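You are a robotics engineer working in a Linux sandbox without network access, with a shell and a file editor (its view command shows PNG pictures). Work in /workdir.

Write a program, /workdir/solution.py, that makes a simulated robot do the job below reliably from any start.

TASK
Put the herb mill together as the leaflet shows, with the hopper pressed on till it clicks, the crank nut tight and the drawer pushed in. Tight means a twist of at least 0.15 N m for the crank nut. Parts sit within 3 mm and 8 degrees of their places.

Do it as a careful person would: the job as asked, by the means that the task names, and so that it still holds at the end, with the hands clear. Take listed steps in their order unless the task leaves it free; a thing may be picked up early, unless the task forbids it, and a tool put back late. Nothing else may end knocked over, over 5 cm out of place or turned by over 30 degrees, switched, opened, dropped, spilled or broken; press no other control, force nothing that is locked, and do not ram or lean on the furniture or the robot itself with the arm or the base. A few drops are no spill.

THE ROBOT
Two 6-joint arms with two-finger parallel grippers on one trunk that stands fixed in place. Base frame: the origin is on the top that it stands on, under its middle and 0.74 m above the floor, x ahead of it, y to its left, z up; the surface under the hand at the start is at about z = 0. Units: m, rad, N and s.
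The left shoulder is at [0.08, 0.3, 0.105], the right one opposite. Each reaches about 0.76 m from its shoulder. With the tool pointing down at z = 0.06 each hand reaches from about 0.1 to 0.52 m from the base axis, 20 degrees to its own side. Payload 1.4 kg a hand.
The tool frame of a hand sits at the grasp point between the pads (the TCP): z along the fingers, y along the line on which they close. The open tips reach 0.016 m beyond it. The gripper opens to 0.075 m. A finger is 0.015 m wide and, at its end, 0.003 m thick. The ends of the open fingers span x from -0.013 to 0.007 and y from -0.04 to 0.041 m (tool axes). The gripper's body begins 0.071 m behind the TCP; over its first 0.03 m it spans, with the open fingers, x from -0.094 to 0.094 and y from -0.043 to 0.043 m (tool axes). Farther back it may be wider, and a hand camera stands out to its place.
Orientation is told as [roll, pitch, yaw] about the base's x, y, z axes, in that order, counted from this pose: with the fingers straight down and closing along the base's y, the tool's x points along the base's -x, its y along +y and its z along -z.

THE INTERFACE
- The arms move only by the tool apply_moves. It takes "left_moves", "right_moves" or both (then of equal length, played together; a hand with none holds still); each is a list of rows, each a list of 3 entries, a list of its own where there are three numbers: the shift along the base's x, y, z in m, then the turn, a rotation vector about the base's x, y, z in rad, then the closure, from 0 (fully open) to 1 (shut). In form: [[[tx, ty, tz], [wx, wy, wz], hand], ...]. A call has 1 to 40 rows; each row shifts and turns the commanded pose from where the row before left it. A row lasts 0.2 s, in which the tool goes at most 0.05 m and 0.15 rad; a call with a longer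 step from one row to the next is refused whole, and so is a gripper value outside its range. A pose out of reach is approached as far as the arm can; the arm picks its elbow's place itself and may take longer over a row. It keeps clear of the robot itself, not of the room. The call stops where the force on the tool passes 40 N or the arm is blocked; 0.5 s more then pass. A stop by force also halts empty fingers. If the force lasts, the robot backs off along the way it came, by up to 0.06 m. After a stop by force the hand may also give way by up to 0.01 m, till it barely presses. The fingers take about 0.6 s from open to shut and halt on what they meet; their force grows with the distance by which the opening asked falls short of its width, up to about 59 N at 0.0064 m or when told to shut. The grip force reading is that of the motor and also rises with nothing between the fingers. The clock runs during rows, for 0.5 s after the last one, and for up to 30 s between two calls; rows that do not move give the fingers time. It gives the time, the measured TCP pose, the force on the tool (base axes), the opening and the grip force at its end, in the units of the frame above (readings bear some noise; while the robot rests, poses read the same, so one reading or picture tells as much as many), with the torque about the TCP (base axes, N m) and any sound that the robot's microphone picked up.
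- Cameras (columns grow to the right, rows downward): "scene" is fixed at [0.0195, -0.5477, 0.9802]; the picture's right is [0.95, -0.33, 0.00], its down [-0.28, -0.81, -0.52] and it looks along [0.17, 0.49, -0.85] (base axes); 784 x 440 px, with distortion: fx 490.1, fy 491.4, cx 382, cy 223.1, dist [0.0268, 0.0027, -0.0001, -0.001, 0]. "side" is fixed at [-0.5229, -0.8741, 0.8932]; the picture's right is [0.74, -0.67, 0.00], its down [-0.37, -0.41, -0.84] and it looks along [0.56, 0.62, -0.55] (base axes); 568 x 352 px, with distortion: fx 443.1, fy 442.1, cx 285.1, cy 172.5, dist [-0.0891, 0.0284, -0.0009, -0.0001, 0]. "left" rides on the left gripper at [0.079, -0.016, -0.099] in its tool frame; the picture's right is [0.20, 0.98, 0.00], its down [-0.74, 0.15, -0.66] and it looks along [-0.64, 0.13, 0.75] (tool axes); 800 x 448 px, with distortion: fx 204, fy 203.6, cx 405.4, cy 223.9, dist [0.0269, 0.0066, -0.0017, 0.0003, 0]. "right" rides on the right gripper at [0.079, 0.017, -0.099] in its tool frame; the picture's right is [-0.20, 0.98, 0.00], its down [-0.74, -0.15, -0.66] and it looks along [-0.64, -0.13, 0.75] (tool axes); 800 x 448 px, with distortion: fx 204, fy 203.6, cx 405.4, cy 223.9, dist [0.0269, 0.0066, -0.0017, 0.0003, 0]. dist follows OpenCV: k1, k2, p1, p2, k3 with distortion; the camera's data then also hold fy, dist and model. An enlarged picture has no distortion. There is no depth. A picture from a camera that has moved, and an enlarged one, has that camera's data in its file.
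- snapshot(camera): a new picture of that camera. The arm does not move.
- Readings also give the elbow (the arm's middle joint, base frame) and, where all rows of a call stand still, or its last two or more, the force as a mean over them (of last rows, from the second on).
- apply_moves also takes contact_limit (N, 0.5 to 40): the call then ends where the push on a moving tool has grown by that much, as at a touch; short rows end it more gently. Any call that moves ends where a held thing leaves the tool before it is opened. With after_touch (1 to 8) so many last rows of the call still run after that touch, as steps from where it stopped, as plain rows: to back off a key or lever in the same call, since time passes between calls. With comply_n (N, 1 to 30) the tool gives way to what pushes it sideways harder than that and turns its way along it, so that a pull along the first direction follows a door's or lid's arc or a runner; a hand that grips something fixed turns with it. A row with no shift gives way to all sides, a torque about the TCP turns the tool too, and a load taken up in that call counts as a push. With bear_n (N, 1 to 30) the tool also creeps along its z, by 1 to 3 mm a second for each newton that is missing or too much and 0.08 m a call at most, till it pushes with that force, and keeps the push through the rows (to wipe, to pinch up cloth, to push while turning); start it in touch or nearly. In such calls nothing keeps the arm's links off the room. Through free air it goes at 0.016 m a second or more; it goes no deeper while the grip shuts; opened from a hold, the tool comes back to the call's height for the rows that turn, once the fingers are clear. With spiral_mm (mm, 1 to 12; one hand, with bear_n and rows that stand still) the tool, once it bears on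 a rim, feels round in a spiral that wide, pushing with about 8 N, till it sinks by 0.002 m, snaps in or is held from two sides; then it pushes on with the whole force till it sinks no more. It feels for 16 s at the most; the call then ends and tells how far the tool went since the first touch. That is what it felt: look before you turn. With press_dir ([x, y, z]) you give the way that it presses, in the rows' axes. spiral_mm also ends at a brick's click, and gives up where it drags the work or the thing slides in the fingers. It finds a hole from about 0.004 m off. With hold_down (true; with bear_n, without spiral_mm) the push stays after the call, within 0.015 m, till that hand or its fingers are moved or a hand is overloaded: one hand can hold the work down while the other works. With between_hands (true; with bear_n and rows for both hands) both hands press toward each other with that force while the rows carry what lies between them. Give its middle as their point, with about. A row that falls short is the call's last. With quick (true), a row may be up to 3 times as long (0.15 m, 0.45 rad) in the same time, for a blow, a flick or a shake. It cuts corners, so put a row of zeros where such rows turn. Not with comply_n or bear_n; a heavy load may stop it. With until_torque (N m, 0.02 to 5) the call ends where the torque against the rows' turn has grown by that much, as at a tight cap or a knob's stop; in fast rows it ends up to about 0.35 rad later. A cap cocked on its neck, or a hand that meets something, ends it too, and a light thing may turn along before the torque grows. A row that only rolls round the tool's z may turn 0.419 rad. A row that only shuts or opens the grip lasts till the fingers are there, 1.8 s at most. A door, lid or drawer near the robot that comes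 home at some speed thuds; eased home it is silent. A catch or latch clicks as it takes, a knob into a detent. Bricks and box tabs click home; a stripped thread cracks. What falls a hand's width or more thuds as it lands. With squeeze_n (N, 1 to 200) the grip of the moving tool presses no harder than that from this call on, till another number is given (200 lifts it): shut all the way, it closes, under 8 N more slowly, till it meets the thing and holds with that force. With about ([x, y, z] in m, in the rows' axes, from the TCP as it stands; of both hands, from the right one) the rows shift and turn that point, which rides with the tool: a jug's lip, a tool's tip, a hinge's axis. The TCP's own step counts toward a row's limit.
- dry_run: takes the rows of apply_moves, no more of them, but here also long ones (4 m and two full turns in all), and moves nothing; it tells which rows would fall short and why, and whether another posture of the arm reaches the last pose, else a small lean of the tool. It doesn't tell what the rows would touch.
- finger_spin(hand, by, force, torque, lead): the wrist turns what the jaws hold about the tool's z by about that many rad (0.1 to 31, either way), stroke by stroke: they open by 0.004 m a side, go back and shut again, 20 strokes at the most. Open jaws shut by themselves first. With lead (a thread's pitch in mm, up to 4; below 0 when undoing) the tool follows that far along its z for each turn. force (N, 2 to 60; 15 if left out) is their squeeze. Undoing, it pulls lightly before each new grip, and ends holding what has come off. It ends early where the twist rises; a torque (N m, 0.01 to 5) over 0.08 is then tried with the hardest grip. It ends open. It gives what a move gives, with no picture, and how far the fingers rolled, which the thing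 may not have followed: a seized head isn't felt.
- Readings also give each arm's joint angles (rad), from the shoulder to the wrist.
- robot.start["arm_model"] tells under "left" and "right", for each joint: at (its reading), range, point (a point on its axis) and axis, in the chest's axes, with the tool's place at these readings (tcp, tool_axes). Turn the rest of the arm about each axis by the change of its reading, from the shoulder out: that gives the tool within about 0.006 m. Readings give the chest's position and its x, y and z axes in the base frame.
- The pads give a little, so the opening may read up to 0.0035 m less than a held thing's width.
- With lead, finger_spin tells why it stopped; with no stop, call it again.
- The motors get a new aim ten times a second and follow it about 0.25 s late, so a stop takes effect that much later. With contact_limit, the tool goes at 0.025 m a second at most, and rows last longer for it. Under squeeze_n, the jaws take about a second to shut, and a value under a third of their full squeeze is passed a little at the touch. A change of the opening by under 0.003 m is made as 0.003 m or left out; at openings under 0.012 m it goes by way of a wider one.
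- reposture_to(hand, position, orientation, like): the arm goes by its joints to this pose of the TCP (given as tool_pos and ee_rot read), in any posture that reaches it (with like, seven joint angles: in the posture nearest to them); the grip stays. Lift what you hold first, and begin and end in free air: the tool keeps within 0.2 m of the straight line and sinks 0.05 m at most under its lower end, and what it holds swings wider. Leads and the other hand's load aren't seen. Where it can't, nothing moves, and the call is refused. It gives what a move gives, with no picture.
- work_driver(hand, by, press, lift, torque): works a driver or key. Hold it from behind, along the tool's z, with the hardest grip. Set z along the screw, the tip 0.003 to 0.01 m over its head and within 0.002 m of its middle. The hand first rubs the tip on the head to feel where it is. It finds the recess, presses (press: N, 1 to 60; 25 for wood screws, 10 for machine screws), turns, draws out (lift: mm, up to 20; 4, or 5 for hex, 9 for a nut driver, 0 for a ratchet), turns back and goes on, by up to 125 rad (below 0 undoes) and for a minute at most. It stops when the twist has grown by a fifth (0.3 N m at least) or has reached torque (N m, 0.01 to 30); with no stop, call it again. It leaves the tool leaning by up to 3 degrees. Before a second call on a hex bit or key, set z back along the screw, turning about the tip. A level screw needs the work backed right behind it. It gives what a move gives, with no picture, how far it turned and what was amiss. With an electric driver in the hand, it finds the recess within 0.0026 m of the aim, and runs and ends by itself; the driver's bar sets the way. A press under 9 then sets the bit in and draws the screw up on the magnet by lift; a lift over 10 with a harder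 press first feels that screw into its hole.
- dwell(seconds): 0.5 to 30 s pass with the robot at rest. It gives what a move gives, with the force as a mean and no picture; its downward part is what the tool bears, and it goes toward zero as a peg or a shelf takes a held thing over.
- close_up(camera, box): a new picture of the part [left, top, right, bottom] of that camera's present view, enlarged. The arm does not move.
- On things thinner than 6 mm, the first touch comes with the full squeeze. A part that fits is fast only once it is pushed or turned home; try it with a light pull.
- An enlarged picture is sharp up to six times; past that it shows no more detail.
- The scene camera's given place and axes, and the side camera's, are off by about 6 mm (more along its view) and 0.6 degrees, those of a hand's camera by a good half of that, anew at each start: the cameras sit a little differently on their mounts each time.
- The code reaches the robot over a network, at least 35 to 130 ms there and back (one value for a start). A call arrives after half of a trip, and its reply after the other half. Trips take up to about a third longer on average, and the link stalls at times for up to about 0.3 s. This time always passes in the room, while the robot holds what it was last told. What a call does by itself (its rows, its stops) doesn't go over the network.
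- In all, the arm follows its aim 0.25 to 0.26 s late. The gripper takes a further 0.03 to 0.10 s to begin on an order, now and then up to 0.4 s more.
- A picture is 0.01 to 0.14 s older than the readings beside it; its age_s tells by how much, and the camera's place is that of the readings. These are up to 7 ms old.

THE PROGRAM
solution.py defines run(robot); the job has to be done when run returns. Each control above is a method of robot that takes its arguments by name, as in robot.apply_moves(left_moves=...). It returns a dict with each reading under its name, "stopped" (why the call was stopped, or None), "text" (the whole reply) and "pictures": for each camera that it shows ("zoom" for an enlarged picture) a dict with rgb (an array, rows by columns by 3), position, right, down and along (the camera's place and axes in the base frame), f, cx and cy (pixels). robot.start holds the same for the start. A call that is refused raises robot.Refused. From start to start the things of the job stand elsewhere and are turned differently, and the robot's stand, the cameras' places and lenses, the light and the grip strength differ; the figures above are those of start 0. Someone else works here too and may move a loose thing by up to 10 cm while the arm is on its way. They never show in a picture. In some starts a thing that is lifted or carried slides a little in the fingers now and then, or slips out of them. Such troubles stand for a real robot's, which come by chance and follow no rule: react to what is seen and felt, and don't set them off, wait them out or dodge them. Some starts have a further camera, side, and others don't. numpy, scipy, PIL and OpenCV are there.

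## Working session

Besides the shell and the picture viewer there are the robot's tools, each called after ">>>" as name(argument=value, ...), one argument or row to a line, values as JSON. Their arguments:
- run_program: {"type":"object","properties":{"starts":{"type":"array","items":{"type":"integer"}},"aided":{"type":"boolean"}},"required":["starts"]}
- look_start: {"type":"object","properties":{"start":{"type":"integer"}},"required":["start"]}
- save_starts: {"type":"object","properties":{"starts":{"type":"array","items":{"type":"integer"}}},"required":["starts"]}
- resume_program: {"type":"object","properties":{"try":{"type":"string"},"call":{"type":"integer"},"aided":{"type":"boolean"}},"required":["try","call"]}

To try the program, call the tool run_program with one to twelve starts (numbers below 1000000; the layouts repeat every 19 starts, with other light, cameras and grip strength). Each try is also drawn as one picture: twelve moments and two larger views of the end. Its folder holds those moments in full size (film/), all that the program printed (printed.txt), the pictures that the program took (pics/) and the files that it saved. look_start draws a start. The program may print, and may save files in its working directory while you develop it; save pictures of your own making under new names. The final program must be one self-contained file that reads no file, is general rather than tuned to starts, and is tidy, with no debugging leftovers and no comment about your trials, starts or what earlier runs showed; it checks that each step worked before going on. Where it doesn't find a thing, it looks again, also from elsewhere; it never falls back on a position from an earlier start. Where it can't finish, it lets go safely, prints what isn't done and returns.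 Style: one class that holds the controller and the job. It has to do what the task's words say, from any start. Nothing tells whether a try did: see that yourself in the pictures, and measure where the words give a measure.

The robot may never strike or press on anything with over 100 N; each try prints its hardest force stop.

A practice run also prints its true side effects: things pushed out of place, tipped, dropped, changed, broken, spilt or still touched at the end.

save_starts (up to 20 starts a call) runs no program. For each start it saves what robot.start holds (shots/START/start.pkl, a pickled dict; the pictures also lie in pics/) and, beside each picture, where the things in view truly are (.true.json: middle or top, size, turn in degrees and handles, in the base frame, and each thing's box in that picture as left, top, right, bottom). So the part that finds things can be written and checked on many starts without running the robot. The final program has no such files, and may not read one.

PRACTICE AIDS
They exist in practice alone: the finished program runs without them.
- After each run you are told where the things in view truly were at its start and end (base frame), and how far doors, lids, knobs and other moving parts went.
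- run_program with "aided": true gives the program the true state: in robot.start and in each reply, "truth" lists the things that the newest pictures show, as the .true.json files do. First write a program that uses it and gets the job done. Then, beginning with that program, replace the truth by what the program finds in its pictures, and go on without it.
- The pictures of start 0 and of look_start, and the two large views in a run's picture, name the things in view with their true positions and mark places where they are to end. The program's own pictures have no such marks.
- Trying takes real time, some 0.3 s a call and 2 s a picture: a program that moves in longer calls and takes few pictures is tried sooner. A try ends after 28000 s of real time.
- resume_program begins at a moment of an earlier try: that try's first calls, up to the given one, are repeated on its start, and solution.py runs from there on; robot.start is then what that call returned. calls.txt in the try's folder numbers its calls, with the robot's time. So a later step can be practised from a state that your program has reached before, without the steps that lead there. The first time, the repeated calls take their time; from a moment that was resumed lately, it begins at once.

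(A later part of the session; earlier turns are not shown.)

```bash
cd /workdir && ls src && wc -l src/* && cat src/j_nut.py src/k_job.py
```

```text
a_geometry.py
b_shapes.py
c_vision.py
d_search.py
e_parts.py
f_state.py
g_motion.py
h_looking.py
i_handling.py
j_nut.py
k_job.py
   201 src/a_geometry.py
   285 src/b_shapes.py
   265 src/c_vision.py
   112 src/d_search.py
   100 src/e_parts.py
   123 src/f_state.py
   224 src/g_motion.py
   250 src/h_looking.py
   349 src/i_handling.py
    98 src/j_nut.py
   150 src/k_job.py
  2157 total

    # ------------------------------------------------------------ tightening the nut

    def upright(self, name):
        """The pose that a part on the spindle would have if it didn't lean."""
        base = self.pose("base")
        pose = base @ turn(Z, heading(inverse(base) @ self.pose(name)) * (name == "crank"))
        pose[:3, 3] = self.pose(name)[:3, 3]
        return pose

    def plan_tightening(self):
        """Which hand turns the nut and through which poses about it, and where and how the other holds the knob."""
        nut, crank, plans = self.upright("nut"), self.pose("base") @ PARTS["crank"].seat, []
        obstacles, gap = self.obstacles("nut", "crank"), PARTS["nut"].width + OPENING
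        strokes = turn(Z, -np.arange(0, 4 * PI, STROKE_STEP))[:, None] @ grips([(0, 0, .0125)], [0], TILTS[TILTS >= 0])
        for side in SIDES:
            tools, other = nut @ strokes, OTHER[side]
            clear = self.rate_paths(side, [tools, tools @ APPROACH], obstacles + [(crank, KNOB_TRACK)], gap, 0) > .2
            joints = self.joints_for(side, tools[clear])
            for angle in np.arange(0, 2 * PI, PI / 12) if clear.any() else ():
                holds = crank @ turn(Z, angle) @ KNOB_GRIPS
                ratings = self.rate_paths(other, [holds, holds @ APPROACH], obstacles, KNOB_WIDTH + OPENING)
                for k in [k for k in np.argsort(-ratings)[:12:3] if ratings[k]]:
                    good, lengths = clear.copy(), np.zeros(clear.shape, int)
                    good[clear] = self.apart(side, joints, [self.joints_for(other, holds[k])]) > HANDS_APART
                    for i in range(1, len(good)):
                        lengths[i] = (lengths[i - 1] + 1) * good[i]
                    last, tilt = np.unravel_index(lengths.argmax(), lengths.shape)
                    plans.append((lengths.max() * ratings[k] ** .3, side,
                                  strokes[last + 1 - lengths.max():last + 1, tilt], angle, KNOB_GRIPS[k]))
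        best = max(plans, key=lambda plan: plan[0], default=(0,))
        if best[0] < 3:
            raise Setback("the hands can't reach the nut and the crank together")
        return best[1:]

    def turn_nut(self, side, stroke, pace=.97, **options):
        """Takes the nut at the first pose, turns it through the others and goes back; returns if it was stopped."""
        if not self.look(side, "nut")[0]:
            raise Setback("the nut isn't where it was")
        self.settle(side, self.upright("nut") @ stroke[0], .0025)
        if abs(self.fingers(side, 0) - PARTS["nut"].width + .0005) > .002:
            raise Setback("the fingers missed the nut")
        self.put("nut", self.pose("nut"), spread(*[.001] * 3, *[.01] * 3), "base")
        path = self.joints_for(side, shift(-.002 * UP) @ self.upright("nut") @ stroke)
        stopped = self.drive(side, path[1:], pace, free=False, **options)["stopped"]
        self.fingers(side, PARTS["nut"].width + OPENING)
        path = self.joints_for(side, self.upright("nut") @ stroke)
        self.drive(side, path[norm(path - self.things[side].joints, axis=1).argmin()::-1], pace=.97)
        return stopped

    def find_crank(self, side):
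        """Finds which way the crank points on the spindle."""
        def trial(pose):
            self.put("crank", pose, spread(.001, .001, .001, .05, .05, .15), "base")
            return support(self.try_match(view, "crank"))

        poses = self.upright("crank") @ turn(Z, np.arange(0, 2 * PI, .35))
        if view := self.enlarged(side, moved(poses, [.085, 0, .015]), .015):
            trial(max(poses, key=trial))
        if not self.measure(view, "crank", GOOD_MERIT):
            raise Setback("the crank doesn't show")

    def wind_crank(self, side, stroke, angle, within):
        """Turns the nut, and the crank along with it, till that stands at an angle to the base."""
        for _ in range(12):
            self.find_crank(side)
            left = (heading(inverse(self.pose("base")) @ self.pose("crank")) - angle + within) % (2 * PI) - within
            if left < within:
                return
            self.turn_nut(side, stroke[:max(1, int(left / STROKE_STEP + .3)) + 1], pace=.75)
        raise Setback("the crank doesn't come round")

    def tighten_nut(self):
        """Screws the nut down with one hand while the other holds the crank, and leaves that as the leaflet shows."""
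        side, stroke, angle, hold = self.plan_tightening()
        other, nut = OTHER[side], PARTS["nut"]
        self.rest(other)
        self.reach_to(side, "nut", inverse(self.pose("nut")) @ self.upright("nut") @ stroke[0], nut.width + OPENING)
        self.wind_crank(side, stroke, angle, .12)
        self.arms_apart = HANDS_APART / 2
        self.reach_to(other, "crank", inverse(self.pose("crank")) @ self.upright("crank") @ hold, KNOB_WIDTH + OPENING)
        self.fingers(other, 0)
        for _ in range(round(10 * 2 * PI / STROKE_STEP / len(stroke))):
            if abs(self.things[other].gap - KNOB_WIDTH) > .004:
                raise Setback("the fingers missed the crank's knob")
            near = self.height("nut") < .0025
            if not self.turn_nut(side, stroke, .75 if near else .97, until_torque=SNUG_TWIST):
                self.things["nut"].pose[Z, 3] -= PITCH * len(stroke) * STROKE_STEP / 2 / PI
            elif near and self.turn_nut(side, stroke[:8], .4, until_torque=TIGHT_TWIST):
                break
        else:
            raise Setback("the nut doesn't get tight")
        self.fingers(other, KNOB_WIDTH + OPENING)
        self.line(other, self.pose(other) @ APPROACH)
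        self.rest(other)
        self.arms_apart = ARMS_APART
        self.wind_crank(side, stroke, 0, .1)
        self.line(side, self.pose(side) @ APPROACH)

    # ------------------------------------------------------------ the job

    def drawer_rating(self, base):
        """How well the hands could put the drawer into the finished mill, were its base at that pose."""
        mill = [(base @ PARTS[name].seat, PARTS[name].shape) for name in ("base", "hopper", "lid", "crank")]
        obstacles, drawer = self.obstacles(*PARTS) + mill, PARTS["drawer"]
        hover = inverse(self.pose("bench")) @ base @ shift(drawer.way * (drawer.gates[0][0] + HOVER)) @ drawer.seat
        if distance_to(SURROUNDINGS, moved(hover, drawer.hull)).min() < .012:
            return 0
        return min(max(self.seat_ratings(side, "drawer", drawer.grips, base, obstacles)[0].max() for side in SIDES),
                   max(self.rate_drawer_pushes(side, base, obstacles, drawer.release)[0] for side in SIDES))

    def swivel_base(self, angle):
        """Turns the base by its collar, by up to about the angle, taking some of its weight off the table."""
        for arc in (np.linspace(0, angle * share, 6) for share in (1, .6, .3)):
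            tools = (self.pose("base") @ turn(Z, arc))[:, None] @ PARTS["base"].grips
            paths = [*tools, tools[0] @ APPROACH, tools[-1] @ APPROACH]
            ratings = np.array([self.rate_paths(side, paths, self.obstacles("base"), FULL_GAP) for side in SIDES])
            if ratings.max() > FAIR_RATING:
                break
        else:
            raise Setback("no hand can turn the base")
        which, k = np.unravel_index(ratings.argmax(), ratings.shape)
        side, grip = SIDES[which], PARTS["base"].grips[k]
        self.reach_to(side, "base", grip, FULL_GAP)
        self.fingers(side, 0)
        start, tool = self.pose("base"), self.pose(side)
        hand, path = self.things[side], self.joints_for(side, start @ turn(Z, arc) @ grip)
        self.drive(side, path + effort(hand.joints, BASE_RELIEF * UP), pace=.3, free=False)
        self.aim_at(side, hand.reading + hand.droop)
        end = self.pose(side) @ inverse(tool) @ start
        self.fingers(side, FULL_GAP)
        self.suppose("base", shift(end[:3, 3] * [1, 1, 0]) @ turn(Z, heading(end)), .1)
        self.line(side, self.pose(side) @ APPROACH, free=False)
        points = moved(self.pose("base"), PARTS["base"].hull)
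        if not (self.look(side, "base")[0] and self.face(side, points, ["base"]) and self.look(side, "base")[0]):
            self.forget("base")

    def set_up_base(self):
        """Where the drawer's opening faces away from the hands, turns the base as little as will do."""
        for _ in range(6):
            self.find_parts()
            angle = next((angle for angle in SHORT_ANGLES
                          if self.drawer_rating(self.pose("base") @ turn(Z, angle)) > GOOD_RATING), 0)
            if not angle:
                return
            self.swivel_base(np.clip(angle + .25 * np.sign(angle), -1.2, 1.2))
        raise Setback("the base doesn't turn")

    def find_parts(self):
        """Looks for the parts that aren't known: round where each was last seen, then over the whole bench."""
        x, y = every(np.arange(-.22, .34, .06), np.arange(-.48, .49, .06))
        bench = moved(self.pose("bench"), np.c_[x, y, 0 * x][(x < .17) | (np.abs(y) > .2)])
        for wide in (False, True, True, True):
            missing = [name for name in PARTS if name not in self.known_things()]
            if not missing:
                return
            for side in SIDES:
                self.rise(side, CLEAR_HEIGHT)
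                self.rest(side)
            if wide or any(name not in self.things for name in missing):
                self.search(bench, 8)
            else:
                self.search(bench[cdist(bench, [self.pose(name)[:3, 3] * [1, 1, 0] for name in missing]).min(1) < .15], 3)
        if missing := [name for name in PARTS if name not in self.known_things()]:
            raise Setback("there is no sign of the " + " or the ".join(missing))

    def fit(self, name):
        """Gets a part from where it lies to its seat."""
        for _ in range(5):
            if name in self.known_things() and self.in_mill(name) and self.height(name) < PARTS[name].slack:
                self.fitted.append(name)
                return
            self.find_parts()
            if name == "crank":
                self.read_shank()
            for skew in SKEWS:
                if plan := self.plan(name, skew):
                    break
            else:
                self.forget(name)
                raise Setback(f"no hand can get the {name} to its seat")
            side, tool, layings = plan
            self.pick(side, name, tool, skew)
            if layings:
                self.lay_down(side, name, layings)
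            else:
                self.insert(side, name)
        raise Setback(f"the {name} doesn't get to its seat")

    def free_hand(self, side):
        """Has a hand lay down what it holds, let go of anything else and draw back."""
        hand, name = self.things[side], self.held_by(side)
        if name and hand.gap > EMPTY_GAP:
            self.withdraw(side, name)
            spots = islice(self.free_spots(name), 6)
            self.lay_down(side, name, [laying for spot in spots for laying in self.layings(name, spot)])
        elif name and self.in_mill(name):
            fallen = shift(-self.height(name) * UP * PARTS[name].way) @ self.pose(name)
            self.put(name, fallen, spread(.002, .002, .008, .05, .05, .1), "base")
        elif name:
            self.forget(name)
        if self.clearance(side, hand.joints[None], self.obstacles(), margin=.025)[0] < 1:
            self.fingers(side, hand.gap + OPENING / 2)
            with suppress(Setback):
                self.line(side, self.pose(side) @ APPROACH, free=False)
        self.rise(side, CLEAR_HEIGHT)

    def clear_hands(self):
        self.arms_apart = ARMS_APART
        for step in (self.free_hand, self.rest):
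            for side in SIDES:
                with suppress(Setback, self.robot.Refused):
                    step(side)

    def take_stock(self):
        """Checks on the base, and on any part that was left on its way into the mill."""
        for name in PARTS:
            if name in self.known_things() and (name == "base" or name not in self.fitted and self.in_mill(name)):
                self.loosen(name, spread(.002, .002, 0, 0, 0, .02))
                self.confirm(name)

    def build(self):
        """Does the steps in the leaflet's order. After a setback it frees the hands, looks and tries again."""
        steps = [("find the bench", self.get_bearings), ("set up the base", self.set_up_base)]
        finish = {"hopper": ("press the hopper on", self.press_hopper), "nut": ("tighten the nut", self.tighten_nut),
                  "drawer": ("push the drawer in", self.push_drawer)}
        for name in list(PARTS)[1:]:
            steps.append((f"fit the {name}", partial(self.fit, name)))
            if name in finish:
                steps.append(finish[name])
        setbacks = 0
        while steps and setbacks < PATIENCE:
            title, step = steps[0]
            try:
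                if setbacks:
                    self.take_stock()
                step()
                steps, setbacks = steps[1:], 0
            except (Setback, self.robot.Refused) as trouble:
                print(f"Trying to {title}: {trouble}.")
                setbacks += 1
                self.clear_hands()
        self.clear_hands()
        print("Not done: " + ", ".join(title for title, _ in steps) + "." if steps else "The mill is put together.")


def run(robot):
    MillBuilder(robot).build()
```

```bash
cd /workdir && cat src/e_parts.py src/f_state.py
```

```text
# ---------------------------------------------------------------- the parts

TALLEST_PART = .125
RESTS = np.array([[swing, shoulder, elbow, 1.3, 0, 0] for swing in (0, .5, -.5, 1, 1.4, -1)
                  for shoulder, elbow in ((-.55, 1.75), (-.35, 1.15))])
ARMS_APART = .08
LEAST_MERIT, GOOD_MERIT, LEAST_SUPPORT = .25, .36, 20
ROUND = 24
GOOD_RATING, FAIR_RATING, POOR_RATING, EMPTY_GAP = .5, .1, .002, .001
CLEAR_HEIGHT, PATIENCE, BASE_RELIEF = .19, 6, 12
PAD, OPENING, LIFT, HOVER = .009, .018, .03, .012
APPROACH = shift(0, 0, -.04)
UPRIGHT, UPSIDE_DOWN, LYING = np.eye(4), turn(Y, PI), turn(Y, PI / 2)


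def grips(centres, headings, tilts):
    """Tool poses in a part's frame that have the pads on a centre, by heading and by tilt about the closing line."""
    which, angle, tilt = every(range(len(centres)), np.radians(headings), np.radians(tilts))
    return shift(np.array(centres)[which]) @ turn(Z, angle) @ turn(Y, -tilt) @ FINGERS_DOWN @ shift(0, 0, -PAD)


def part(shape, folds, rests, holds, widths, seat, gates=(), way=UP, release=-.003, slack=.004, leeway=0.):
    """A part: how many headings round its axis are alike, the ways it can lie, its grips and their widths,
    its seat in the base's frame, and the way out of there.

    Each gate is a narrow on the way in: how far from the seat, the part that forms it, and the play it leaves.
    The part is let go at release from its seat and should then be within slack of it. On the bench it may be
    set down aslant by its leeway.
    """
    corners = shape.faces.reshape(-1, 3)
    middle = (corners.min(0) + corners.max(0)) / 2
    return Record(shape=shape, hull=outposts(shape, 20), middle=middle, size=norm(corners - middle, axis=1).max(),
                  folds=folds, likes=turn(Z, np.arange(folds) * 2 * PI / folds),
                  rests=[grounded(shape, rest @ shift(-middle)) for rest in rests], grips=holds,
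                  widths=np.array(widths), width=np.max(widths),
                  seat=shift(seat), gates=gates, way=np.array(way), release=release, slack=slack, leeway=leeway)


def grounded(shape, pose):
    return shift(0, 0, -moved(pose, shape.faces.reshape(-1, 3))[:, Z].min()) @ pose


TILTS, ALL_TILTS = np.arange(-45, 61, 7.5), np.arange(-180, 180, 7.5)
PARTS = {
    "base": part(base_shape(), 1, [UPRIGHT], grips([(0, 0, .0665)], range(0, 360, 15), TILTS), .062, (0, 0, 0)),
    "ring": part(ring_shape(), 2, [UPRIGHT, UPSIDE_DOWN, turn(X, PI / 2)],
                 grips([(0, 0, .021)], range(0, 180, 15), ALL_TILTS), .047, (0, 0, .058), [(.0115, "base", .0008)],
                 leeway=.26),
    "spindle": part(spindle_shape(), ROUND, [UPRIGHT, turn(Y, 1.693)],
                    grips([(0, 0, .072), (0, 0, .055)], [0], ALL_TILTS) @ shift(-.002 * UP), .0116, (0, 0, .0492),
                    [(.033, "base", .004), (.021, "base", .002), (.005, "base", .001)]),
    "hopper": part(hopper_shape(), ROUND, [UPRIGHT, UPSIDE_DOWN, turn(Y, 1.35)],
                   grips([(0, .0433, .056)], [0, 180], ALL_TILTS), .0034, (0, 0, .058),
                   [(.104, "spindle", .008), (.066, "spindle", .003), (.041, "spindle", .002), (.0115, "base", .001)]),
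    "bush": part(bush_shape(), ROUND, [UPRIGHT, UPSIDE_DOWN, LYING],
                 grips([(0, 0, z) for z in (.017, .013, .007)], [0], ALL_TILTS), .023, (0, 0, .097),
                 [(.065, "spindle", .0015), (.051, "spindle", .001), (.0397, "spindle", .001), (.0077, "hopper", .001)],
                 leeway=.26),
    "lid": part(lid_shape(), ROUND, [UPRIGHT, UPSIDE_DOWN], grips([(0, 0, .021)], [0], TILTS), .025, (0, 0, .1125),
                [(.0497, "spindle", .0015), (.0357, "spindle", .001), (.0242, "spindle", .001)]),
    "crank": part(crank_shape(), 1, [UPRIGHT, turn(X, PI / 2), turn(X, -PI / 2)],
                  grips([(0, 0, .011)], [0, 180], TILTS), .022, (0, 0, .1367),
                  [(.0255, "spindle", .0008), (.0115, "spindle", .0006)]),
    "nut": part(nut_shape(), ROUND, [UPRIGHT, UPSIDE_DOWN, LYING], grips([(0, 0, .012), (0, 0, .003)], [0], ALL_TILTS), .0259,
                (0, 0, .1487), [(.0135, "spindle", .0006)], release=.001, slack=.0095, leeway=.26),
    "drawer": part(drawer_shape(), 1, [UPRIGHT], 
                   np.vstack([grips([(x, -.0348, .031) for x in (-.015, .015)], [0, 180], TILTS),
                              grips([(x, y, .024) for x in (-.0332, .0332) for y in (-.016, -.003, .03)], [90, 270], TILTS)]),
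                   (.004, .008),
                   (0, -.0192, .013), [(.0873, "base", .001)], (0, -1, 0), release=.05, slack=.06),
}
DRAWER_PUSHES = (grips([(0, -.061, .018)], range(0, 360, 15), range(-30, 46, 15))[:, None] @ shift(PAD * UP)
                 @ turn(X, np.radians([-30, -15, 0, 15, 30])) @ shift(-PAD * UP)).reshape(-1, 4, 4)
# Where the fingertips press the hopper home, and how far apart.
PRESSES = {name: (grips([(0, 0, height)], [0], TILTS[TILTS > 0]) @ shift(-.006, 0, PAD - .014), gap)
           for name, height, gap in (("hopper", .0497, .019), ("lid", .013, .044))}
PRESS_FORCES = (30, 36, 42)
KNOB_GRIPS, KNOB_WIDTH = grips([(.0755, 0, .028)], range(120, 241, 20), TILTS[TILTS > 0]), .0215
KNOB_TRACK = lathe([(.064, -.006), (.087, -.006), (.087, .034), (.064, .034), (.064, -.006)], ANY, 1)
STROKE_STEP, PITCH, HANDS_APART = PI / 24, .001, .03
SNUG_TWIST, TIGHT_TWIST = .3, .4
SEARCH_ORDER = ("base", "drawer", "hopper", "lid", "crank", "ring", "nut", "bush", "spindle")
SHORT_ANGLES = np.radians([0] + [sign * angle for angle in range(15, 181, 15) for sign in (1, -1)])
SKEWS = (0, .3, -.3, .55, -.55)
# What tells a part's heading: its key, the body that may hide the key, and the turns to try.
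KEYS = {"base": (plate_shape(.002), block([-.05, -.05, .012], [.05, .05, .058], ANY), turn(Z, np.arange(4) * PI / 2)),
        "ring": (lugs_shape(), lathe([(0, 0), (.0232, 0), (.0232, .024), (0, .024)], ANY, 1), turn(Z, np.arange(-39, 40) * .04)),
        "spindle": (shank_shape(.0005), lathe([(.003, .0987), (.003, .113)], ANY, 1), turn(Z, np.arange(-26, 27) * .03))}
LOOKALIKES = {"hopper": ["lid"], "lid": ["hopper"], "nut": ["bush"], "bush": ["nut"]}


def first_guesses(part):
    """Poses over the origin to match a part from, each with the doubt in its heading."""
    for rest in part.rests:
        folds = part.folds if abs(rest[Z, Z]) > .99 else 1
        if folds == ROUND:
            yield rest, .001
        else:
            yield from ((turn(Z, angle) @ rest, .2) for angle in np.arange(0, 2 * PI / folds - .01, PI / 6))

# ---------------------------------------------------------------- the builder

class Setback(Exception):
    """A step went wrong in a way that another try may mend."""


class MillBuilder:
    """Keeps track of the arms and the things, moves the arms, and builds the mill."""

    def __init__(self, robot):
        self.robot, self.rng = robot, np.random.default_rng(0)
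        self.postures = looking_postures(self.rng)
        self.things, self.doubt = {}, np.zeros((0, 0))
        self.lenses, self.fitted, self.clicked, self.arms_apart = {}, ["base"], False, ARMS_APART
        for side in SIDES:
            self.put(side + " foot", FEET[side], spread(.005, .004, .003, .008, .012, .001))
            hand = self.put(side, np.eye(4), spread(*np.repeat([.03, DRIFT, .02, .0015], 6)))
            hand.parent, hand.flaws = side + " foot", np.r_[np.zeros(18), BACKLASH].reshape(4, 6)
            hand.reading = self.joints_read(side, robot.start)
            hand.aim, hand.sense, hand.closure = hand.reading, np.zeros(6), 0.
            hand.droop, hand.lag, hand.adrift = np.zeros(6), LAG, True
        self.read(robot.start)
        for eye in (*SIDES, "scene"):
            lens = self.lenses[eye] = make_view(robot.start["pictures"][eye])
            shift_error, turn_error, parent = (.003, .007, eye) if eye in SIDES else (.008, .012, None)
            lens.mount = self.put(eye + " camera", lens.pose, spread(*[shift_error] * 3, *[turn_error] * 3), parent).pose

    # ------------------------------------------------------------ the filter

    def put(self, name, pose, covariance, parent=None, shape=None):
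        """Starts afresh on a thing at a pose in the room; from now on it rides with the parent."""
        if name not in self.things:
            size = len(self.doubt)
            self.things[name] = Record(at=slice(size, size + len(covariance)), twists=np.eye(6), shape=None)
            self.doubt = block_diag(self.doubt, covariance)
        thing, frame = self.things[name], self.pose(parent)
        thing.pose, thing.parent, thing.shape = inverse(frame) @ pose, parent, shape or thing.shape
        self.doubt[thing.at], self.doubt[:, thing.at] = 0, 0
        self.loosen(name, covariance)
        return thing

    def loosen(self, name, covariance):
        """Adds doubt, given in the room's axes, to a thing that may have shifted."""
        thing = self.things[name]
        axes = np.kron(np.eye(len(covariance) // 3), self.pose(thing.parent)[:3, :3])
        self.doubt[thing.at, thing.at] += axes.T @ covariance @ axes

    def pose(self, name):
        return np.eye(4) if name is None else self.pose(self.things[name].parent) @ self.things[name].pose

    def slopes(self, name, point):
        """How the filter's state twists a thing about a point."""
        if name is None:
            return np.zeros((6, len(self.doubt)))
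        thing = self.things[name]
        slopes = self.slopes(thing.parent, point)
        axes = np.kron(np.eye(2), self.pose(thing.parent)[:3, :3])
        slopes[:, thing.at] += lever(point - self.pose(name)[:3, 3]) @ axes @ thing.twists
        return slopes

    def against(self, name, other):
        """The slopes and the covariance of a thing's pose against another thing."""
        point = self.pose(name)[:3, 3]
        slopes = self.slopes(name, point) - self.slopes(other, point)
        return slopes, slopes @ self.doubt @ slopes.T + 1e-12 * np.eye(6)

    def absorb(self, name, camera, fit):
        """Takes a match into the filter."""
        gain = self.doubt @ self.against(name, camera)[0].T
        change = gain @ np.linalg.solve(fit.covariance, twist_between(self.pose(name), fit.pose))
        self.doubt -= gain @ np.linalg.solve(np.eye(6) + fit.information @ fit.covariance, fit.information) @ gain.T
        self.doubt = (self.doubt + self.doubt.T) / 2
        for key, thing in self.things.items():
            if key in SIDES:
                thing.flaws = thing.flaws + change[thing.at].reshape(4, 6)
                self.refresh(thing)
            else:
                thing.pose = nudged(thing.pose, change[thing.at])

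    @staticmethod
    def flaw_shares(joints, sense):
        """How much a joint's offset, drift, sag and backlash each add to its reading."""
        return np.array([np.ones(6), np.ones(6), overhang(joints), sense])

    def refresh(self, hand):
        shares = self.flaw_shares(hand.reading, hand.sense)
        hand.joints = hand.reading + (shares * hand.flaws).sum(0)
        frames = arm_frames(hand.joints)
        hand.pose, hand.twists = frames[-1], np.tile(joint_twists(frames), 4) * shares.ravel()

    @staticmethod
    def joints_read(side, reply):
        tool = pose_from(reply[side + "_tool_pos"], Rotation.from_euler("xyz", reply[side + "_ee_rot"]).as_matrix())
        return arm_joints(inverse(FEET[side]) @ tool @ FINGERS_DOWN)

    def follow(self, side, reading):
        """Takes in an arm's joints. The farther it has moved, the more of their drift is new."""
        hand = self.things[side]
        kept = np.exp(-norm(reading - hand.reading) / .6)
        drift = slice(hand.at.start + 6, hand.at.start + 12)
        self.doubt[drift] *= kept
        self.doubt[:, drift] *= kept
        self.doubt[drift, drift] += (1 - kept ** 2) * DRIFT ** 2 * np.eye(6)
        hand.flaws[1] *= kept
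        hand.reading = reading
        self.refresh(hand)

    def read(self, reply):
        """Takes in the arms' readings, and the sounds of the hopper's clip as it takes or lets go."""
        for sound in re.findall(r"\b(snap|pop)\b", reply.get("text", "")):
            self.clicked = sound == "snap"
        for side in SIDES:
            hand = self.things[side]
            hand.gap = max(0, reply[side + "_finger_gap"])
            hand.shape = joined(*finger_shapes(hand.gap))
            self.follow(side, self.joints_read(side, reply))

    def held_by(self, side):
        return next((name for name in PARTS if name in self.things and self.things[name].parent == side), None)

    def known_things(self):
        return [name for name, thing in self.things.items() if thing.shape and name not in SIDES]
```

```bash
cd /workdir && cat src/g_motion.py
```

```text
    # ------------------------------------------------------------ moving

    def joints_for(self, side, tools):
        return arm_joints(inverse(self.pose(side + " foot")) @ tools)

    def tools_at(self, side, joints):
        return self.pose(side + " foot") @ arm_frames(joints)[-1]

    def send(self, side, twists, **options):
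        """Plays rows on one arm, up to a stop."""
        hand = self.things[side]
        rows = [[twist[:3].tolist(), twist[3:].tolist(), float(hand.closure)] for twist in twists]
        for first in range(0, len(rows), 40):
            for twist in twists[first:first + 40]:
                hand.aim = arm_joints(nudged(arm_frames(hand.aim)[-1], twist))
            reply = self.robot.apply_moves(**{side + "_moves": rows[first:first + 40]}, **options)
            self.read(reply)
            hand.adrift |= bool(reply["stopped"]) or "out of reach" in reply["text"]
            if reply["stopped"]:
                break
        return reply

    def reset_aim(self, side):
        """After a stop the motors' aim is unknown. An absolute order sets it to where the arm stands."""
        hand = self.things[side]
        hand.aim = np.clip(hand.reading + hand.droop, *JOINT_RANGE)
        pose = FEET[side] @ arm_frames(hand.aim)[-1] @ inverse(FINGERS_DOWN)
        with suppress(self.robot.Refused):
            angles = Rotation.from_matrix(pose[:3, :3]).as_euler("xyz")
            self.read(self.robot.reposture_to(hand=side, position=pose[:3, 3].tolist(), orientation=angles.tolist()))
            hand.adrift = False

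    @staticmethod
    def lead(hand, joints):
        """How far the motors' aim has to lie past the joints, against friction and weight."""
        return hand.droop + hand.sense * (hand.lag + LOAD_LAG * overhang(joints))

    def drive(self, side, path, pace=.75, free=True, **options):
        """Takes an arm along a path of true joint values. Where it moves freely, it learns its lead."""
        hand = self.things[side]
        if hand.adrift:
            self.reset_aim(side)
        aim, here, twists = hand.aim, hand.joints, []
        for joints in path:
            moving = np.abs(joints - here) > .0015
            hand.sense = np.where(moving, np.sign(joints - here), hand.sense)
            wanted = joints - (self.flaw_shares(joints, hand.sense) * hand.flaws).sum(0)
            following = np.where(moving, wanted + self.lead(hand, joints), aim)
            twists += list(rows_between(aim, following, pace))
            aim, here = following, np.where(moving, joints, here)
        driven = aim != hand.aim
        twists[-1:] = np.outer([.6, .3, .1, 0] if len(twists) > 3 else [1, 0], twists[-1])
        reply = self.send(side, twists, **options)
        if reply["stopped"] and free:
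            raise Setback(f"the {side} arm was {reply['stopped']}")
        short = (hand.aim - hand.reading - self.lead(hand, hand.reading)) * driven
        if free and np.abs(short).max() > (.25 if hand.adrift else .07):
            hand.adrift = True
            raise Setback(f"the {side} arm doesn't get there")
        if free and not hand.adrift:
            hand.droop, hand.lag = hand.droop + .4 * short, hand.lag + .15 * short * hand.sense
        elif not hand.adrift:
            hand.droop = hand.droop + .3 * np.clip(short, -.01, .01)
        return reply

    def aim_at(self, side, *aims):
        """Takes the motors' aim through the given joints."""
        aims = [self.things[side].aim, *aims]
        return self.send(side, np.vstack([rows_between(a, b, .35) for a, b in zip(aims, aims[1:])] + [np.zeros((2, 6))]))

    def line(self, side, goal, step=.01, **options):
        """Takes a hand straight to a pose."""
        start = self.pose(side)
        twist = twist_between(start, goal)
        count = int(max(norm(twist[:3]), .1 * norm(twist[3:])) / step) + 1
        path = self.joints_for(side, nudged(start, np.outer(np.arange(1, count + 1) / count, twist)))
        if joint_room(path).min() < 0:
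            raise Setback(f"the {side} hand can't reach that far")
        return self.drive(side, path, **options)

    def settle(self, side, goal, within=.001):
        """Takes a hand straight to a pose near by, and mends what it falls short of it."""
        for _ in range(4):
            miss = twist_between(self.pose(side), goal)
            if norm(miss[:3]) + .03 * norm(miss[3:]) < within:
                break
            self.line(side, goal, pace=.4)

    def rise(self, side, height):
        """Lifts a hand straight up, leaning it outward where the arm needs that."""
        tool, path = self.pose(side), []
        while tool[Z, 3] < height:
            out = unit((tool[:3, 3] - FEET[side][:3, 3]) * [1, 1, 0])
            choices = nudged(shift(.01 * UP) @ tool, np.outer(np.arange(0, .3, .02), np.r_[0, 0, 0, np.cross(out, UP)]))
            joints = self.joints_for(side, choices)
            best = np.minimum(joint_room(joints), .08).argmax()
            if joint_room(joints[best]) < -.05:
                break
            tool = choices[best]
            path.append(joints[best])
        if path:
            self.drive(side, path[1::2] + path[-1:])

    def fingers(self, side, gap, **options):
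        """Sets the gripper and returns its opening."""
        self.things[side].closure = np.clip(1 - gap / FULL_GAP, 0, 1)
        self.send(side, np.zeros((2, 6)), **options)
        return self.things[side].gap

    def balls(self, side, joints, gap=None, load=None):
        """The centres and radii of balls that fill an arm and its load, and the room that each should have."""
        frames = [self.pose(side + " foot") @ frame for frame in arm_frames(joints)]
        local = hand_balls(self.things[side].gap if gap is None else gap)
        wishes = np.clip(.003 + .2 * (FINGER_TIP - local[:, Z]), 0, .02)
        if load is not None:
            local, wishes = np.vstack([local, np.c_[load, np.zeros(len(load))]]), np.r_[wishes, np.full(len(load), .008)]
        centres = [moved(frames[-1], local[:, :3])] + [moved(frames[joint], [centre]) for joint, *centre, _ in LINK_BALLS]
        return (np.concatenate(centres, -2), np.r_[local[:, 3], [ball[-1] for ball in LINK_BALLS]],
                np.r_[wishes, np.full(len(LINK_BALLS), .025)])

    def load(self, side):
        """Points that span what a hand holds, in its frame."""
        name = self.held_by(side)
        return moved(self.things[name].pose, PARTS[name].hull) if name else None

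    def obstacles(self, *ignored):
        return [(self.pose(name), self.things[name].shape) for name in self.known_things()
                if name not in ignored and self.things[name].parent not in SIDES] + [(np.eye(4), STAND)]

    def apart(self, side, joints, others):
        """For each of an arm's joints, its distance from the other arm at any of that one's."""
        centres, radii, _ = self.balls(side, joints, load=self.load(side))
        theirs, sizes, _ = self.balls(OTHER[side], np.array(others), load=self.load(OTHER[side]))
        mine, few = (np.flatnonzero((size > .015) | (np.arange(len(size)) % 5 == 0)) for size in (radii, sizes))
        between = cdist(centres[:, mine].reshape(-1, 3), theirs[:, few].reshape(-1, 3)) - np.tile(sizes[few], len(theirs))
        return (between.min(1).reshape(len(joints), -1) - radii[mine]).min(1)

    def clearance(self, side, joints, obstacles, gap=None, load=None, margin=0., other=None):
        """The room round an arm at each of the joints, as a share of what it should have, up to 1.

        Other lists joints of the other arm to keep off. Till the parts are all found, any place may hold one.
        """
        centres, radii, wishes = self.balls(side, joints, gap, load)
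        points = centres.reshape(-1, 3)
        if all(name in self.known_things() for name in PARTS):
            room = points[:, Z] - ground_height(moved(inverse(self.pose("bench")), points))
        else:
            room = points[:, Z] - TALLEST_PART * (norm(points[:, :2] - FEET[side][:2, 3], axis=1) > .12)
        for pose, shape in obstacles:
            local = moved(inverse(pose), points)
            near = np.einsum("ij,ij->i", local, local) < (np.abs(shape.faces).max() * 1.2 + .09) ** 2
            room[near] = np.minimum(room[near], distance_to(shape, local[near]))
        shares = ((room.reshape(centres.shape[:-1]) - radii) / np.maximum(wishes, margin)).min(-1)
        if other is not None:
            shares = np.minimum(shares, 1 + (self.apart(side, joints, other) - self.arms_apart) / .03)
        return np.minimum(1, shares)

    def route(self, side, goal):
        """A clear path to the joints: straight if that will do, else where two trees of raised postures meet."""
        start, obstacles = self.things[side].joints, self.obstacles()

        def room(joints):
            return self.clearance(side, joints, obstacles, load=self.load(side), margin=.025,
                                  other=[self.things[OTHER[side]].joints])

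        def clear(a, b):
            steps = np.linspace(a, b, int(norm(b - a) / .05) + 5)
            needed = np.minimum.reduce([np.minimum(.8, end - .1 + 2 * norm(steps - joints, axis=1))
                                        for end, joints in zip(ends, (start, goal))])
            return all((room(steps[first::4]) > needed[first::4]).all() for first in (2, 0, 1, 3))

        def shortened(path):
            for _ in range(25):
                ahead = np.r_[0, np.cumsum(norm(np.diff(path, axis=0), axis=1))]
                near, far = np.sort(np.clip(self.rng.uniform(-.2, 1.2, 2), 0, 1)) * ahead[-1]
                a, b = (np.array([np.interp(at, ahead, joint) for joint in path.T]) for at in (near, far))
                if norm(b - a) < far - near - .05 and clear(a, b):
                    path = np.vstack([path[ahead < near], a, b, path[ahead > far]])
            return list(path[1:])

        ends, trees = room(np.array([start, goal])), ([[start]], [[goal]])
        if ends[1] < 0 or joint_room(goal) < 0:
            return None
        if clear(start, goal):
            return [goal]
        for k in range(150):
            mine, theirs = trees[k % 2], trees[1 - k % 2]
            branch = mine[int(self.rng.random() ** .5 * len(mine))]
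            twists = (self.rng.normal(size=(16, 6)) * [1, 1, .7, 5, 5, 5] + [0, 0, .7, 0, 0, 0]) * self.rng.uniform(.01, .06)
            steps = arm_joints(nudged(arm_frames(branch[-1])[-1], twists))
            steps = steps[(joint_room(steps) > .06) & (room(steps) > min(.8, room(branch[-1][None])[0]))]
            if len(steps) and clear(branch[-1], step := steps[0]):
                mine.append(branch + [step])
                facing = min(theirs, key=lambda other: norm(other[-1] - step) + 3 * self.rng.random())
                if clear(step, facing[-1]):
                    return shortened(np.array(mine[-1] + facing[::-1])[::-1 if k % 2 else 1])
        return None

    def travel(self, side, goal):
        self.make_room(side, np.linspace(self.things[side].joints, goal, 8))
        path = self.route(side, goal)
        if path is None:
            self.rise(side, self.pose(side)[Z, 3] + .04)
            path = self.route(side, goal)
        if path is None:
            raise Setback(f"the {side} arm finds no clear way")
        self.drive(side, path, pace=.45 if self.held_by(side) else .75)

    def rest(self, side, other=None):
        """Draws an arm back over its own side of the bench, and off the given joints of the other arm."""
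        choices = RESTS * [np.sign(FEET[side][Y, 3]), 1, 1, 1, 1, 1]
        room = self.clearance(side, choices, self.obstacles(), load=self.load(side), margin=.02, other=other)
        for goal in choices[room > max(.1, .9 * room.max())]:
            if norm(self.things[side].joints - goal) < .1:
                return
            if (path := self.route(side, goal)) is not None:
                self.drive(side, path)
                return

    def make_room(self, side, postures):
        """Has the other arm keep off these joints of an arm."""
        if self.apart(side, postures, [self.things[OTHER[side]].joints]).min() < self.arms_apart:
            self.rest(OTHER[side], postures)
```

```bash
cd /workdir && cat src/h_looking.py
```

```text
    # ------------------------------------------------------------ looking

    def arm_faces(self, side, joints, eye, gap=None):
        """The skin of an arm, but for what lies round a camera at the eye."""
        gap = self.things[side].gap if gap is None else gap
        centres, radii, _ = self.balls(side, joints, gap)
        bulky = (radii > .03) & (norm(centres - eye, axis=1) > .05)
        hand = joined(*finger_shapes(gap), PALM).faces
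        return np.concatenate([moved(self.tools_at(side, joints), hand), ball_faces(centres[bulky], radii[bulky])])

    def cover(self, eye, points, ignored=(), postures=None):
        """The faces that may hide the points from the eye."""
        postures = {side: self.things[side].joints for side in SIDES} | (postures or {})
        faces = np.concatenate([self.arm_faces(side, joints, eye) for side, joints in postures.items() if side not in ignored]
                               + [moved(self.pose(name), self.things[name].shape.faces)
                                  for name in self.known_things() if name not in ignored] + [STAND.faces])
        middle, centres = points.mean(0), faces.mean(1)
        radius, length = norm(points - middle, axis=1).max(), norm(middle - eye)
        along = np.clip((centres - eye) @ (middle - eye) / length ** 2, 0, 1)
        aside = norm(centres - eye - np.outer(along, middle - eye), axis=1)
        return faces[aside < 1.3 * radius * along + norm(faces - centres[:, None], axis=2).max(1)]

    def developed(self, eye, picture):
        """A new picture as a view. It also tells where the camera's arm has come to rest."""
        view = make_view(picture)
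        if eye in SIDES:
            self.follow(eye, arm_joints(inverse(FEET[eye]) @ view.pose @ inverse(self.lenses[eye].mount)))
        view.eye, view.pose = eye, self.pose(eye + " camera")
        return view

    def snapshot(self, eye):
        return self.developed(eye, self.robot.snapshot(camera=eye)["pictures"][eye])

    def enlarged(self, eye, points, margin):
        """An enlarged view of the points and of a margin round them, or None if they are out of the picture."""
        lens = self.lenses[eye]
        lens.pose = self.pose(eye + " camera")
        uv = pixels(lens, (points[:, None] + margin * np.vstack([np.eye(3), -np.eye(3)])).reshape(-1, 3))
        if in_picture(lens, uv).mean() < .3:
            return None
        low, high = np.clip([uv.min(0), uv.max(0)], 0, lens.size)
        half = lens.size * np.clip(((high - low) / lens.size).max(), 1 / 6, 1) / 2
        middle = np.clip((low + high) / 2, half, lens.size - half)
        reply = self.robot.close_up(camera=eye, box=np.r_[middle - half, middle + half].astype(int).tolist())
        return self.developed(eye, reply["pictures"]["zoom"])

    def try_match(self, view, name):
        camera, pose, shape = view.eye + " camera", self.pose(name), self.things[name].shape
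        view.pose = self.pose(camera)
        cover = self.cover(view.pose[:3, 3], moved(pose, shape.points), [name])
        return match(view, shape, pose, self.against(name, camera)[1], cover, self.rng)

    def measure(self, view, name, least=LEAST_MERIT):
        """Matches a thing in a view; if it is there, takes that into the filter and returns the merit, else 0.

        A part that matches poorly where it should be, and well a little farther off, is taken to be there.
        """
        fit = self.try_match(view, name) if view else None
        if fit and name in PARTS and merit(fit) < GOOD_MERIT:
            doubt = self.doubt.copy()
            self.loosen(name, spread(*[.003] * 3, *[.005 if name == "base" else .025] * 3))
            if merit(wider := self.try_match(view, name)) > max(GOOD_MERIT, merit(fit) + .1):
                fit = wider
            else:
                self.doubt = doubt
        if merit(fit) > least:
            self.absorb(name, view.eye + " camera", fit)
            return merit(fit)
        return 0

    def framed(self, eye, *names, points=None):
        """One enlarged view of the parts, or of the points, with a margin for the doubt in their places."""
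        if points is None:
            points = np.vstack([moved(self.pose(name), PARTS[name].hull) for name in names])
        doubt = max(np.trace(self.against(name, eye + " camera")[1][:3, :3]) for name in names)
        return self.enlarged(eye, points, .003 + 1.5 * np.sqrt(doubt))

    def look(self, eye, *names, points=None, least=LEAST_MERIT):
        """Measures parts in one enlarged picture; returns their merits."""
        view = self.framed(eye, *names, points=points)
        return [self.measure(view, name, least) for name in names]

    def key_support(self, view, name):
        """How well a part's key shows in a view at each of the turns to try."""
        key, body, turns = KEYS[name]
        view.pose, pose = self.pose(view.eye + " camera"), self.pose(name)
        others = self.cover(view.pose[:3, 3], moved(pose, np.vstack([key.points, body.points])), [name])
        return heading_support(view, key, pose @ turns, np.concatenate([moved(pose, body.faces), others]))

    def turn_to_key(self, name, ratings):
        axis = np.r_[0, 0, 0, self.pose(name)[:3, Z]]
        self.things[name].pose = self.things[name].pose @ KEYS[name][-1][ratings.argmax()]
        self.loosen(name, np.outer(axis, axis) * .04 ** 2)

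    def take_vantage(self, side, rate, points=None, ignored=(), beside=None):
        """Moves a hand to the clear posture whose camera pose rates best and from which the points show.

        Beside lists joints of the other arm, which will be at the first of them for the picture.
        """
        hand, obstacles = self.things[side], self.obstacles()
        beside = [self.things[OTHER[side]].joints] if beside is None else beside
        postures = np.vstack([hand.joints, self.postures])
        cameras = self.tools_at(side, postures) @ self.things[side + " camera"].pose
        rating = rate(cameras) / (1 + .15 * norm(postures - hand.joints, axis=1))
        order = np.argsort(-rating)[:400]
        order = order[rating[order] > 0]
        for batch in np.split(order, range(25, len(order), 25)):
            room = self.clearance(side, postures[batch], obstacles, load=self.load(side), margin=.025, other=beside)
            for k in batch[room > .9]:
                eye = cameras[k, :3, 3]
                if points is not None:
                    cover = self.cover(eye, points, ignored, {side: postures[k], OTHER[side]: beside[0]})
                    if len(cover) and (cast(eye, points, cover)[1] > 1.01).mean() > .2:
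                        continue
                if k == 0:
                    return True
                if (path := self.route(side, postures[k])) is not None:
                    self.drive(side, path)
                    return True
        return False

    def face(self, side, points, ignored=(), distance=.2, elevation=.9, across=None, beside=None):
        """Turns a hand's camera on the points from about a distance and elevation, and across another eye's view."""
        def rate(cameras):
            rays = cameras[:, :3, 3] - points.mean(0)
            misfit = np.log(norm(rays, axis=1) / distance) ** 2 + 3 * (np.arcsin(unit(rays)[:, Z]) - elevation) ** 2
            if across is not None:
                misfit += 2 * (unit(rays) @ unit(across - points.mean(0))) ** 4
            return in_sight(cameras, points[thinned(len(points), 6)]).all(1) * np.exp(-misfit)

        return self.take_vantage(side, rate, points, ignored, beside)

    def nearer_side(self, point):
        return min(SIDES, key=lambda side: norm(FEET[side][:3, 3] - point))

    def get_bearings(self):
        """Lifts the hands, sets the hand cameras by their fingers and finds the bench."""
        self.put("bench", bench_guess(list(self.lenses.values())), spread(.025, .025, 1e-4, 1e-4, 1e-4, .05), shape=BENCH)
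        for side in SIDES:
            self.rise(side, CLEAR_HEIGHT)
            self.fingers(side, FULL_GAP)
            tips = moved(self.pose(side), [(0, y, z) for y in (-.05, .05) for z in (FINGER_TIP, -.03)])
            self.measure(self.enlarged(side, tips, .004), side)
        for side in SIDES:
            self.rest(side)
        views = [self.snapshot(eye) for eye in ("scene", *SIDES)]
        self.put("bench", bench_guess([*views, *self.lenses.values()]), spread(.015, .015, 1e-4, 1e-4, 1e-4, .04))
        for view in views:
            self.measure(view, "bench")

    def scan(self, places, count):
        """Takes wide pictures that cover the places, and marks in them what the known things hide."""
        views, seen = [], np.zeros(len(places))

        def quality(cameras):
            rays = (cameras[:, None, :3, 3] - places).astype(np.float32)
            away = norm(rays, axis=2)
            return in_sight(cameras, places) * np.clip(rays[..., Z] / away * 2 - .6, 0, 1) * np.minimum(1, .3 / away)

        def worth(cameras):
            fresh = cdist(cameras[:, :3, 3], [view.pose[:3, 3] for view in views] + [np.zeros(3)]).min(1) > .08
            return (quality(cameras) @ (np.exp(-2 * seen) * (.3 + own))) ** 3 * fresh

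        def note(eye):
            view = self.snapshot(eye)
            self.measure(view, "bench")
            view.pose, view.hidden, view.layers = self.pose(eye + " camera"), np.zeros(view.rgb.shape[:2], np.float32), {}
            faces = [self.arm_faces(side, self.things[side].joints, view.pose[:3, 3]) for side in SIDES]
            known = self.known_things()
            faces += [moved(self.pose(name), self.things[name].shape.faces) for name in known
                      if name != "bench" and self.things[name].parent in (None, *known)]
            blot(view, np.concatenate([*faces, STAND.faces, moved(self.pose("bench"), SURROUNDINGS.faces)]))
            views.append(view)

        for side in SIDES:
            own = np.array([self.nearer_side(place) == side for place in places])
            for _ in range(round(count * own.mean())):
                if self.take_vantage(side, worth):
                    note(side)
                    seen += quality(self.pose(side + " camera")[None])[0]
            self.rest(side)
        note("scene")
        return views

    def forget(self, name):
        """Drops a part from the known things, but for where it was last."""
        thing = self.things[name]
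        thing.pose, thing.parent, thing.shape = self.pose(name), None, None

    def confirm(self, name):
        """Looks at a part from two sides, and forgets it unless it is there."""
        points, across, merits = moved(self.pose(name), PARTS[name].hull), None, []
        near = self.nearer_side(points[0])
        for _ in range(2):
            for side in (near, OTHER[near]):
                if self.face(side, points, [name, *self.fitted], across=across):
                    across = self.pose(side + " camera")[:3, 3]
                    merits += self.look(side, name)
                    break
        if not (merits and all(merits)):
            self.forget(name)

    def suppose(self, name, pose, heading_doubt=.001, place_doubt=.008):
        """Enters a part that lies about so, maybe aslant on a board's edge."""
        carry = lever(-pose[:3, :3] @ PARTS[name].middle)
        aslant = .03 if name == "base" else 1
        doubt = spread(place_doubt, place_doubt, .003 * aslant, .08 * aslant, .08 * aslant, heading_doubt)
        self.put(name, pose, carry @ doubt @ carry.T, shape=PARTS[name].shape)

    def identify(self, place, names):
        """Looks at a place from two sides, and enters and names the part that lies there, if any."""
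        side = self.nearer_side(place)
        height = moved(PARTS[names[0]].rests[0], PARTS[names[0]].middle)[Z]
        points = place + height * UP + .6 * PARTS[names[0]].size * np.vstack([np.eye(3), -np.eye(3)[:2]])
        if not self.face(side, points) or not (view := self.enlarged(side, points, .4 * PARTS[names[0]].size + .015)):
            return None
        trials = []
        for name in names:
            for pose, doubt in first_guesses(PARTS[name]):
                self.suppose(name, shift(place) @ pose, doubt)
                trials.append((self.try_match(view, name), name, shift(place) @ pose, doubt))
            self.forget(name)
        fit, name, pose, doubt = max(trials, key=lambda trial: support(trial[0]))
        if merit(fit) < LEAST_MERIT:
            return None
        self.suppose(name, pose, doubt)
        self.absorb(name, side + " camera", fit)
        keyed = name in ("base", "ring")
        ratings = self.key_support(view, name) if keyed else None
        if self.face(side, points, [name], across=view.pose[:3, 3]) and self.measure(view := self.framed(side, name), name):
            if keyed:
                self.turn_to_key(name, ratings + self.key_support(view, name))
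                self.measure(view, name)
            return name
        self.forget(name)
        return None

    def search(self, places, count):
        """Scans the places for the parts that aren't known."""
        views = self.scan(places, count)
        for name in SEARCH_ORDER:
            if name not in self.known_things():
                shapes = [placed(rest, PARTS[name].shape) for rest in PARTS[name].rests]
                for place in likely_places(views, self.pose("bench"), shapes, 4):
                    found = self.identify(place, [name] + [n for n in LOOKALIKES.get(name, []) if n not in self.known_things()])
                    for view in views if found else ():
                        blot(view, moved(self.pose(found), PARTS[found].shape.faces))
                    if found == name:
                        break
```

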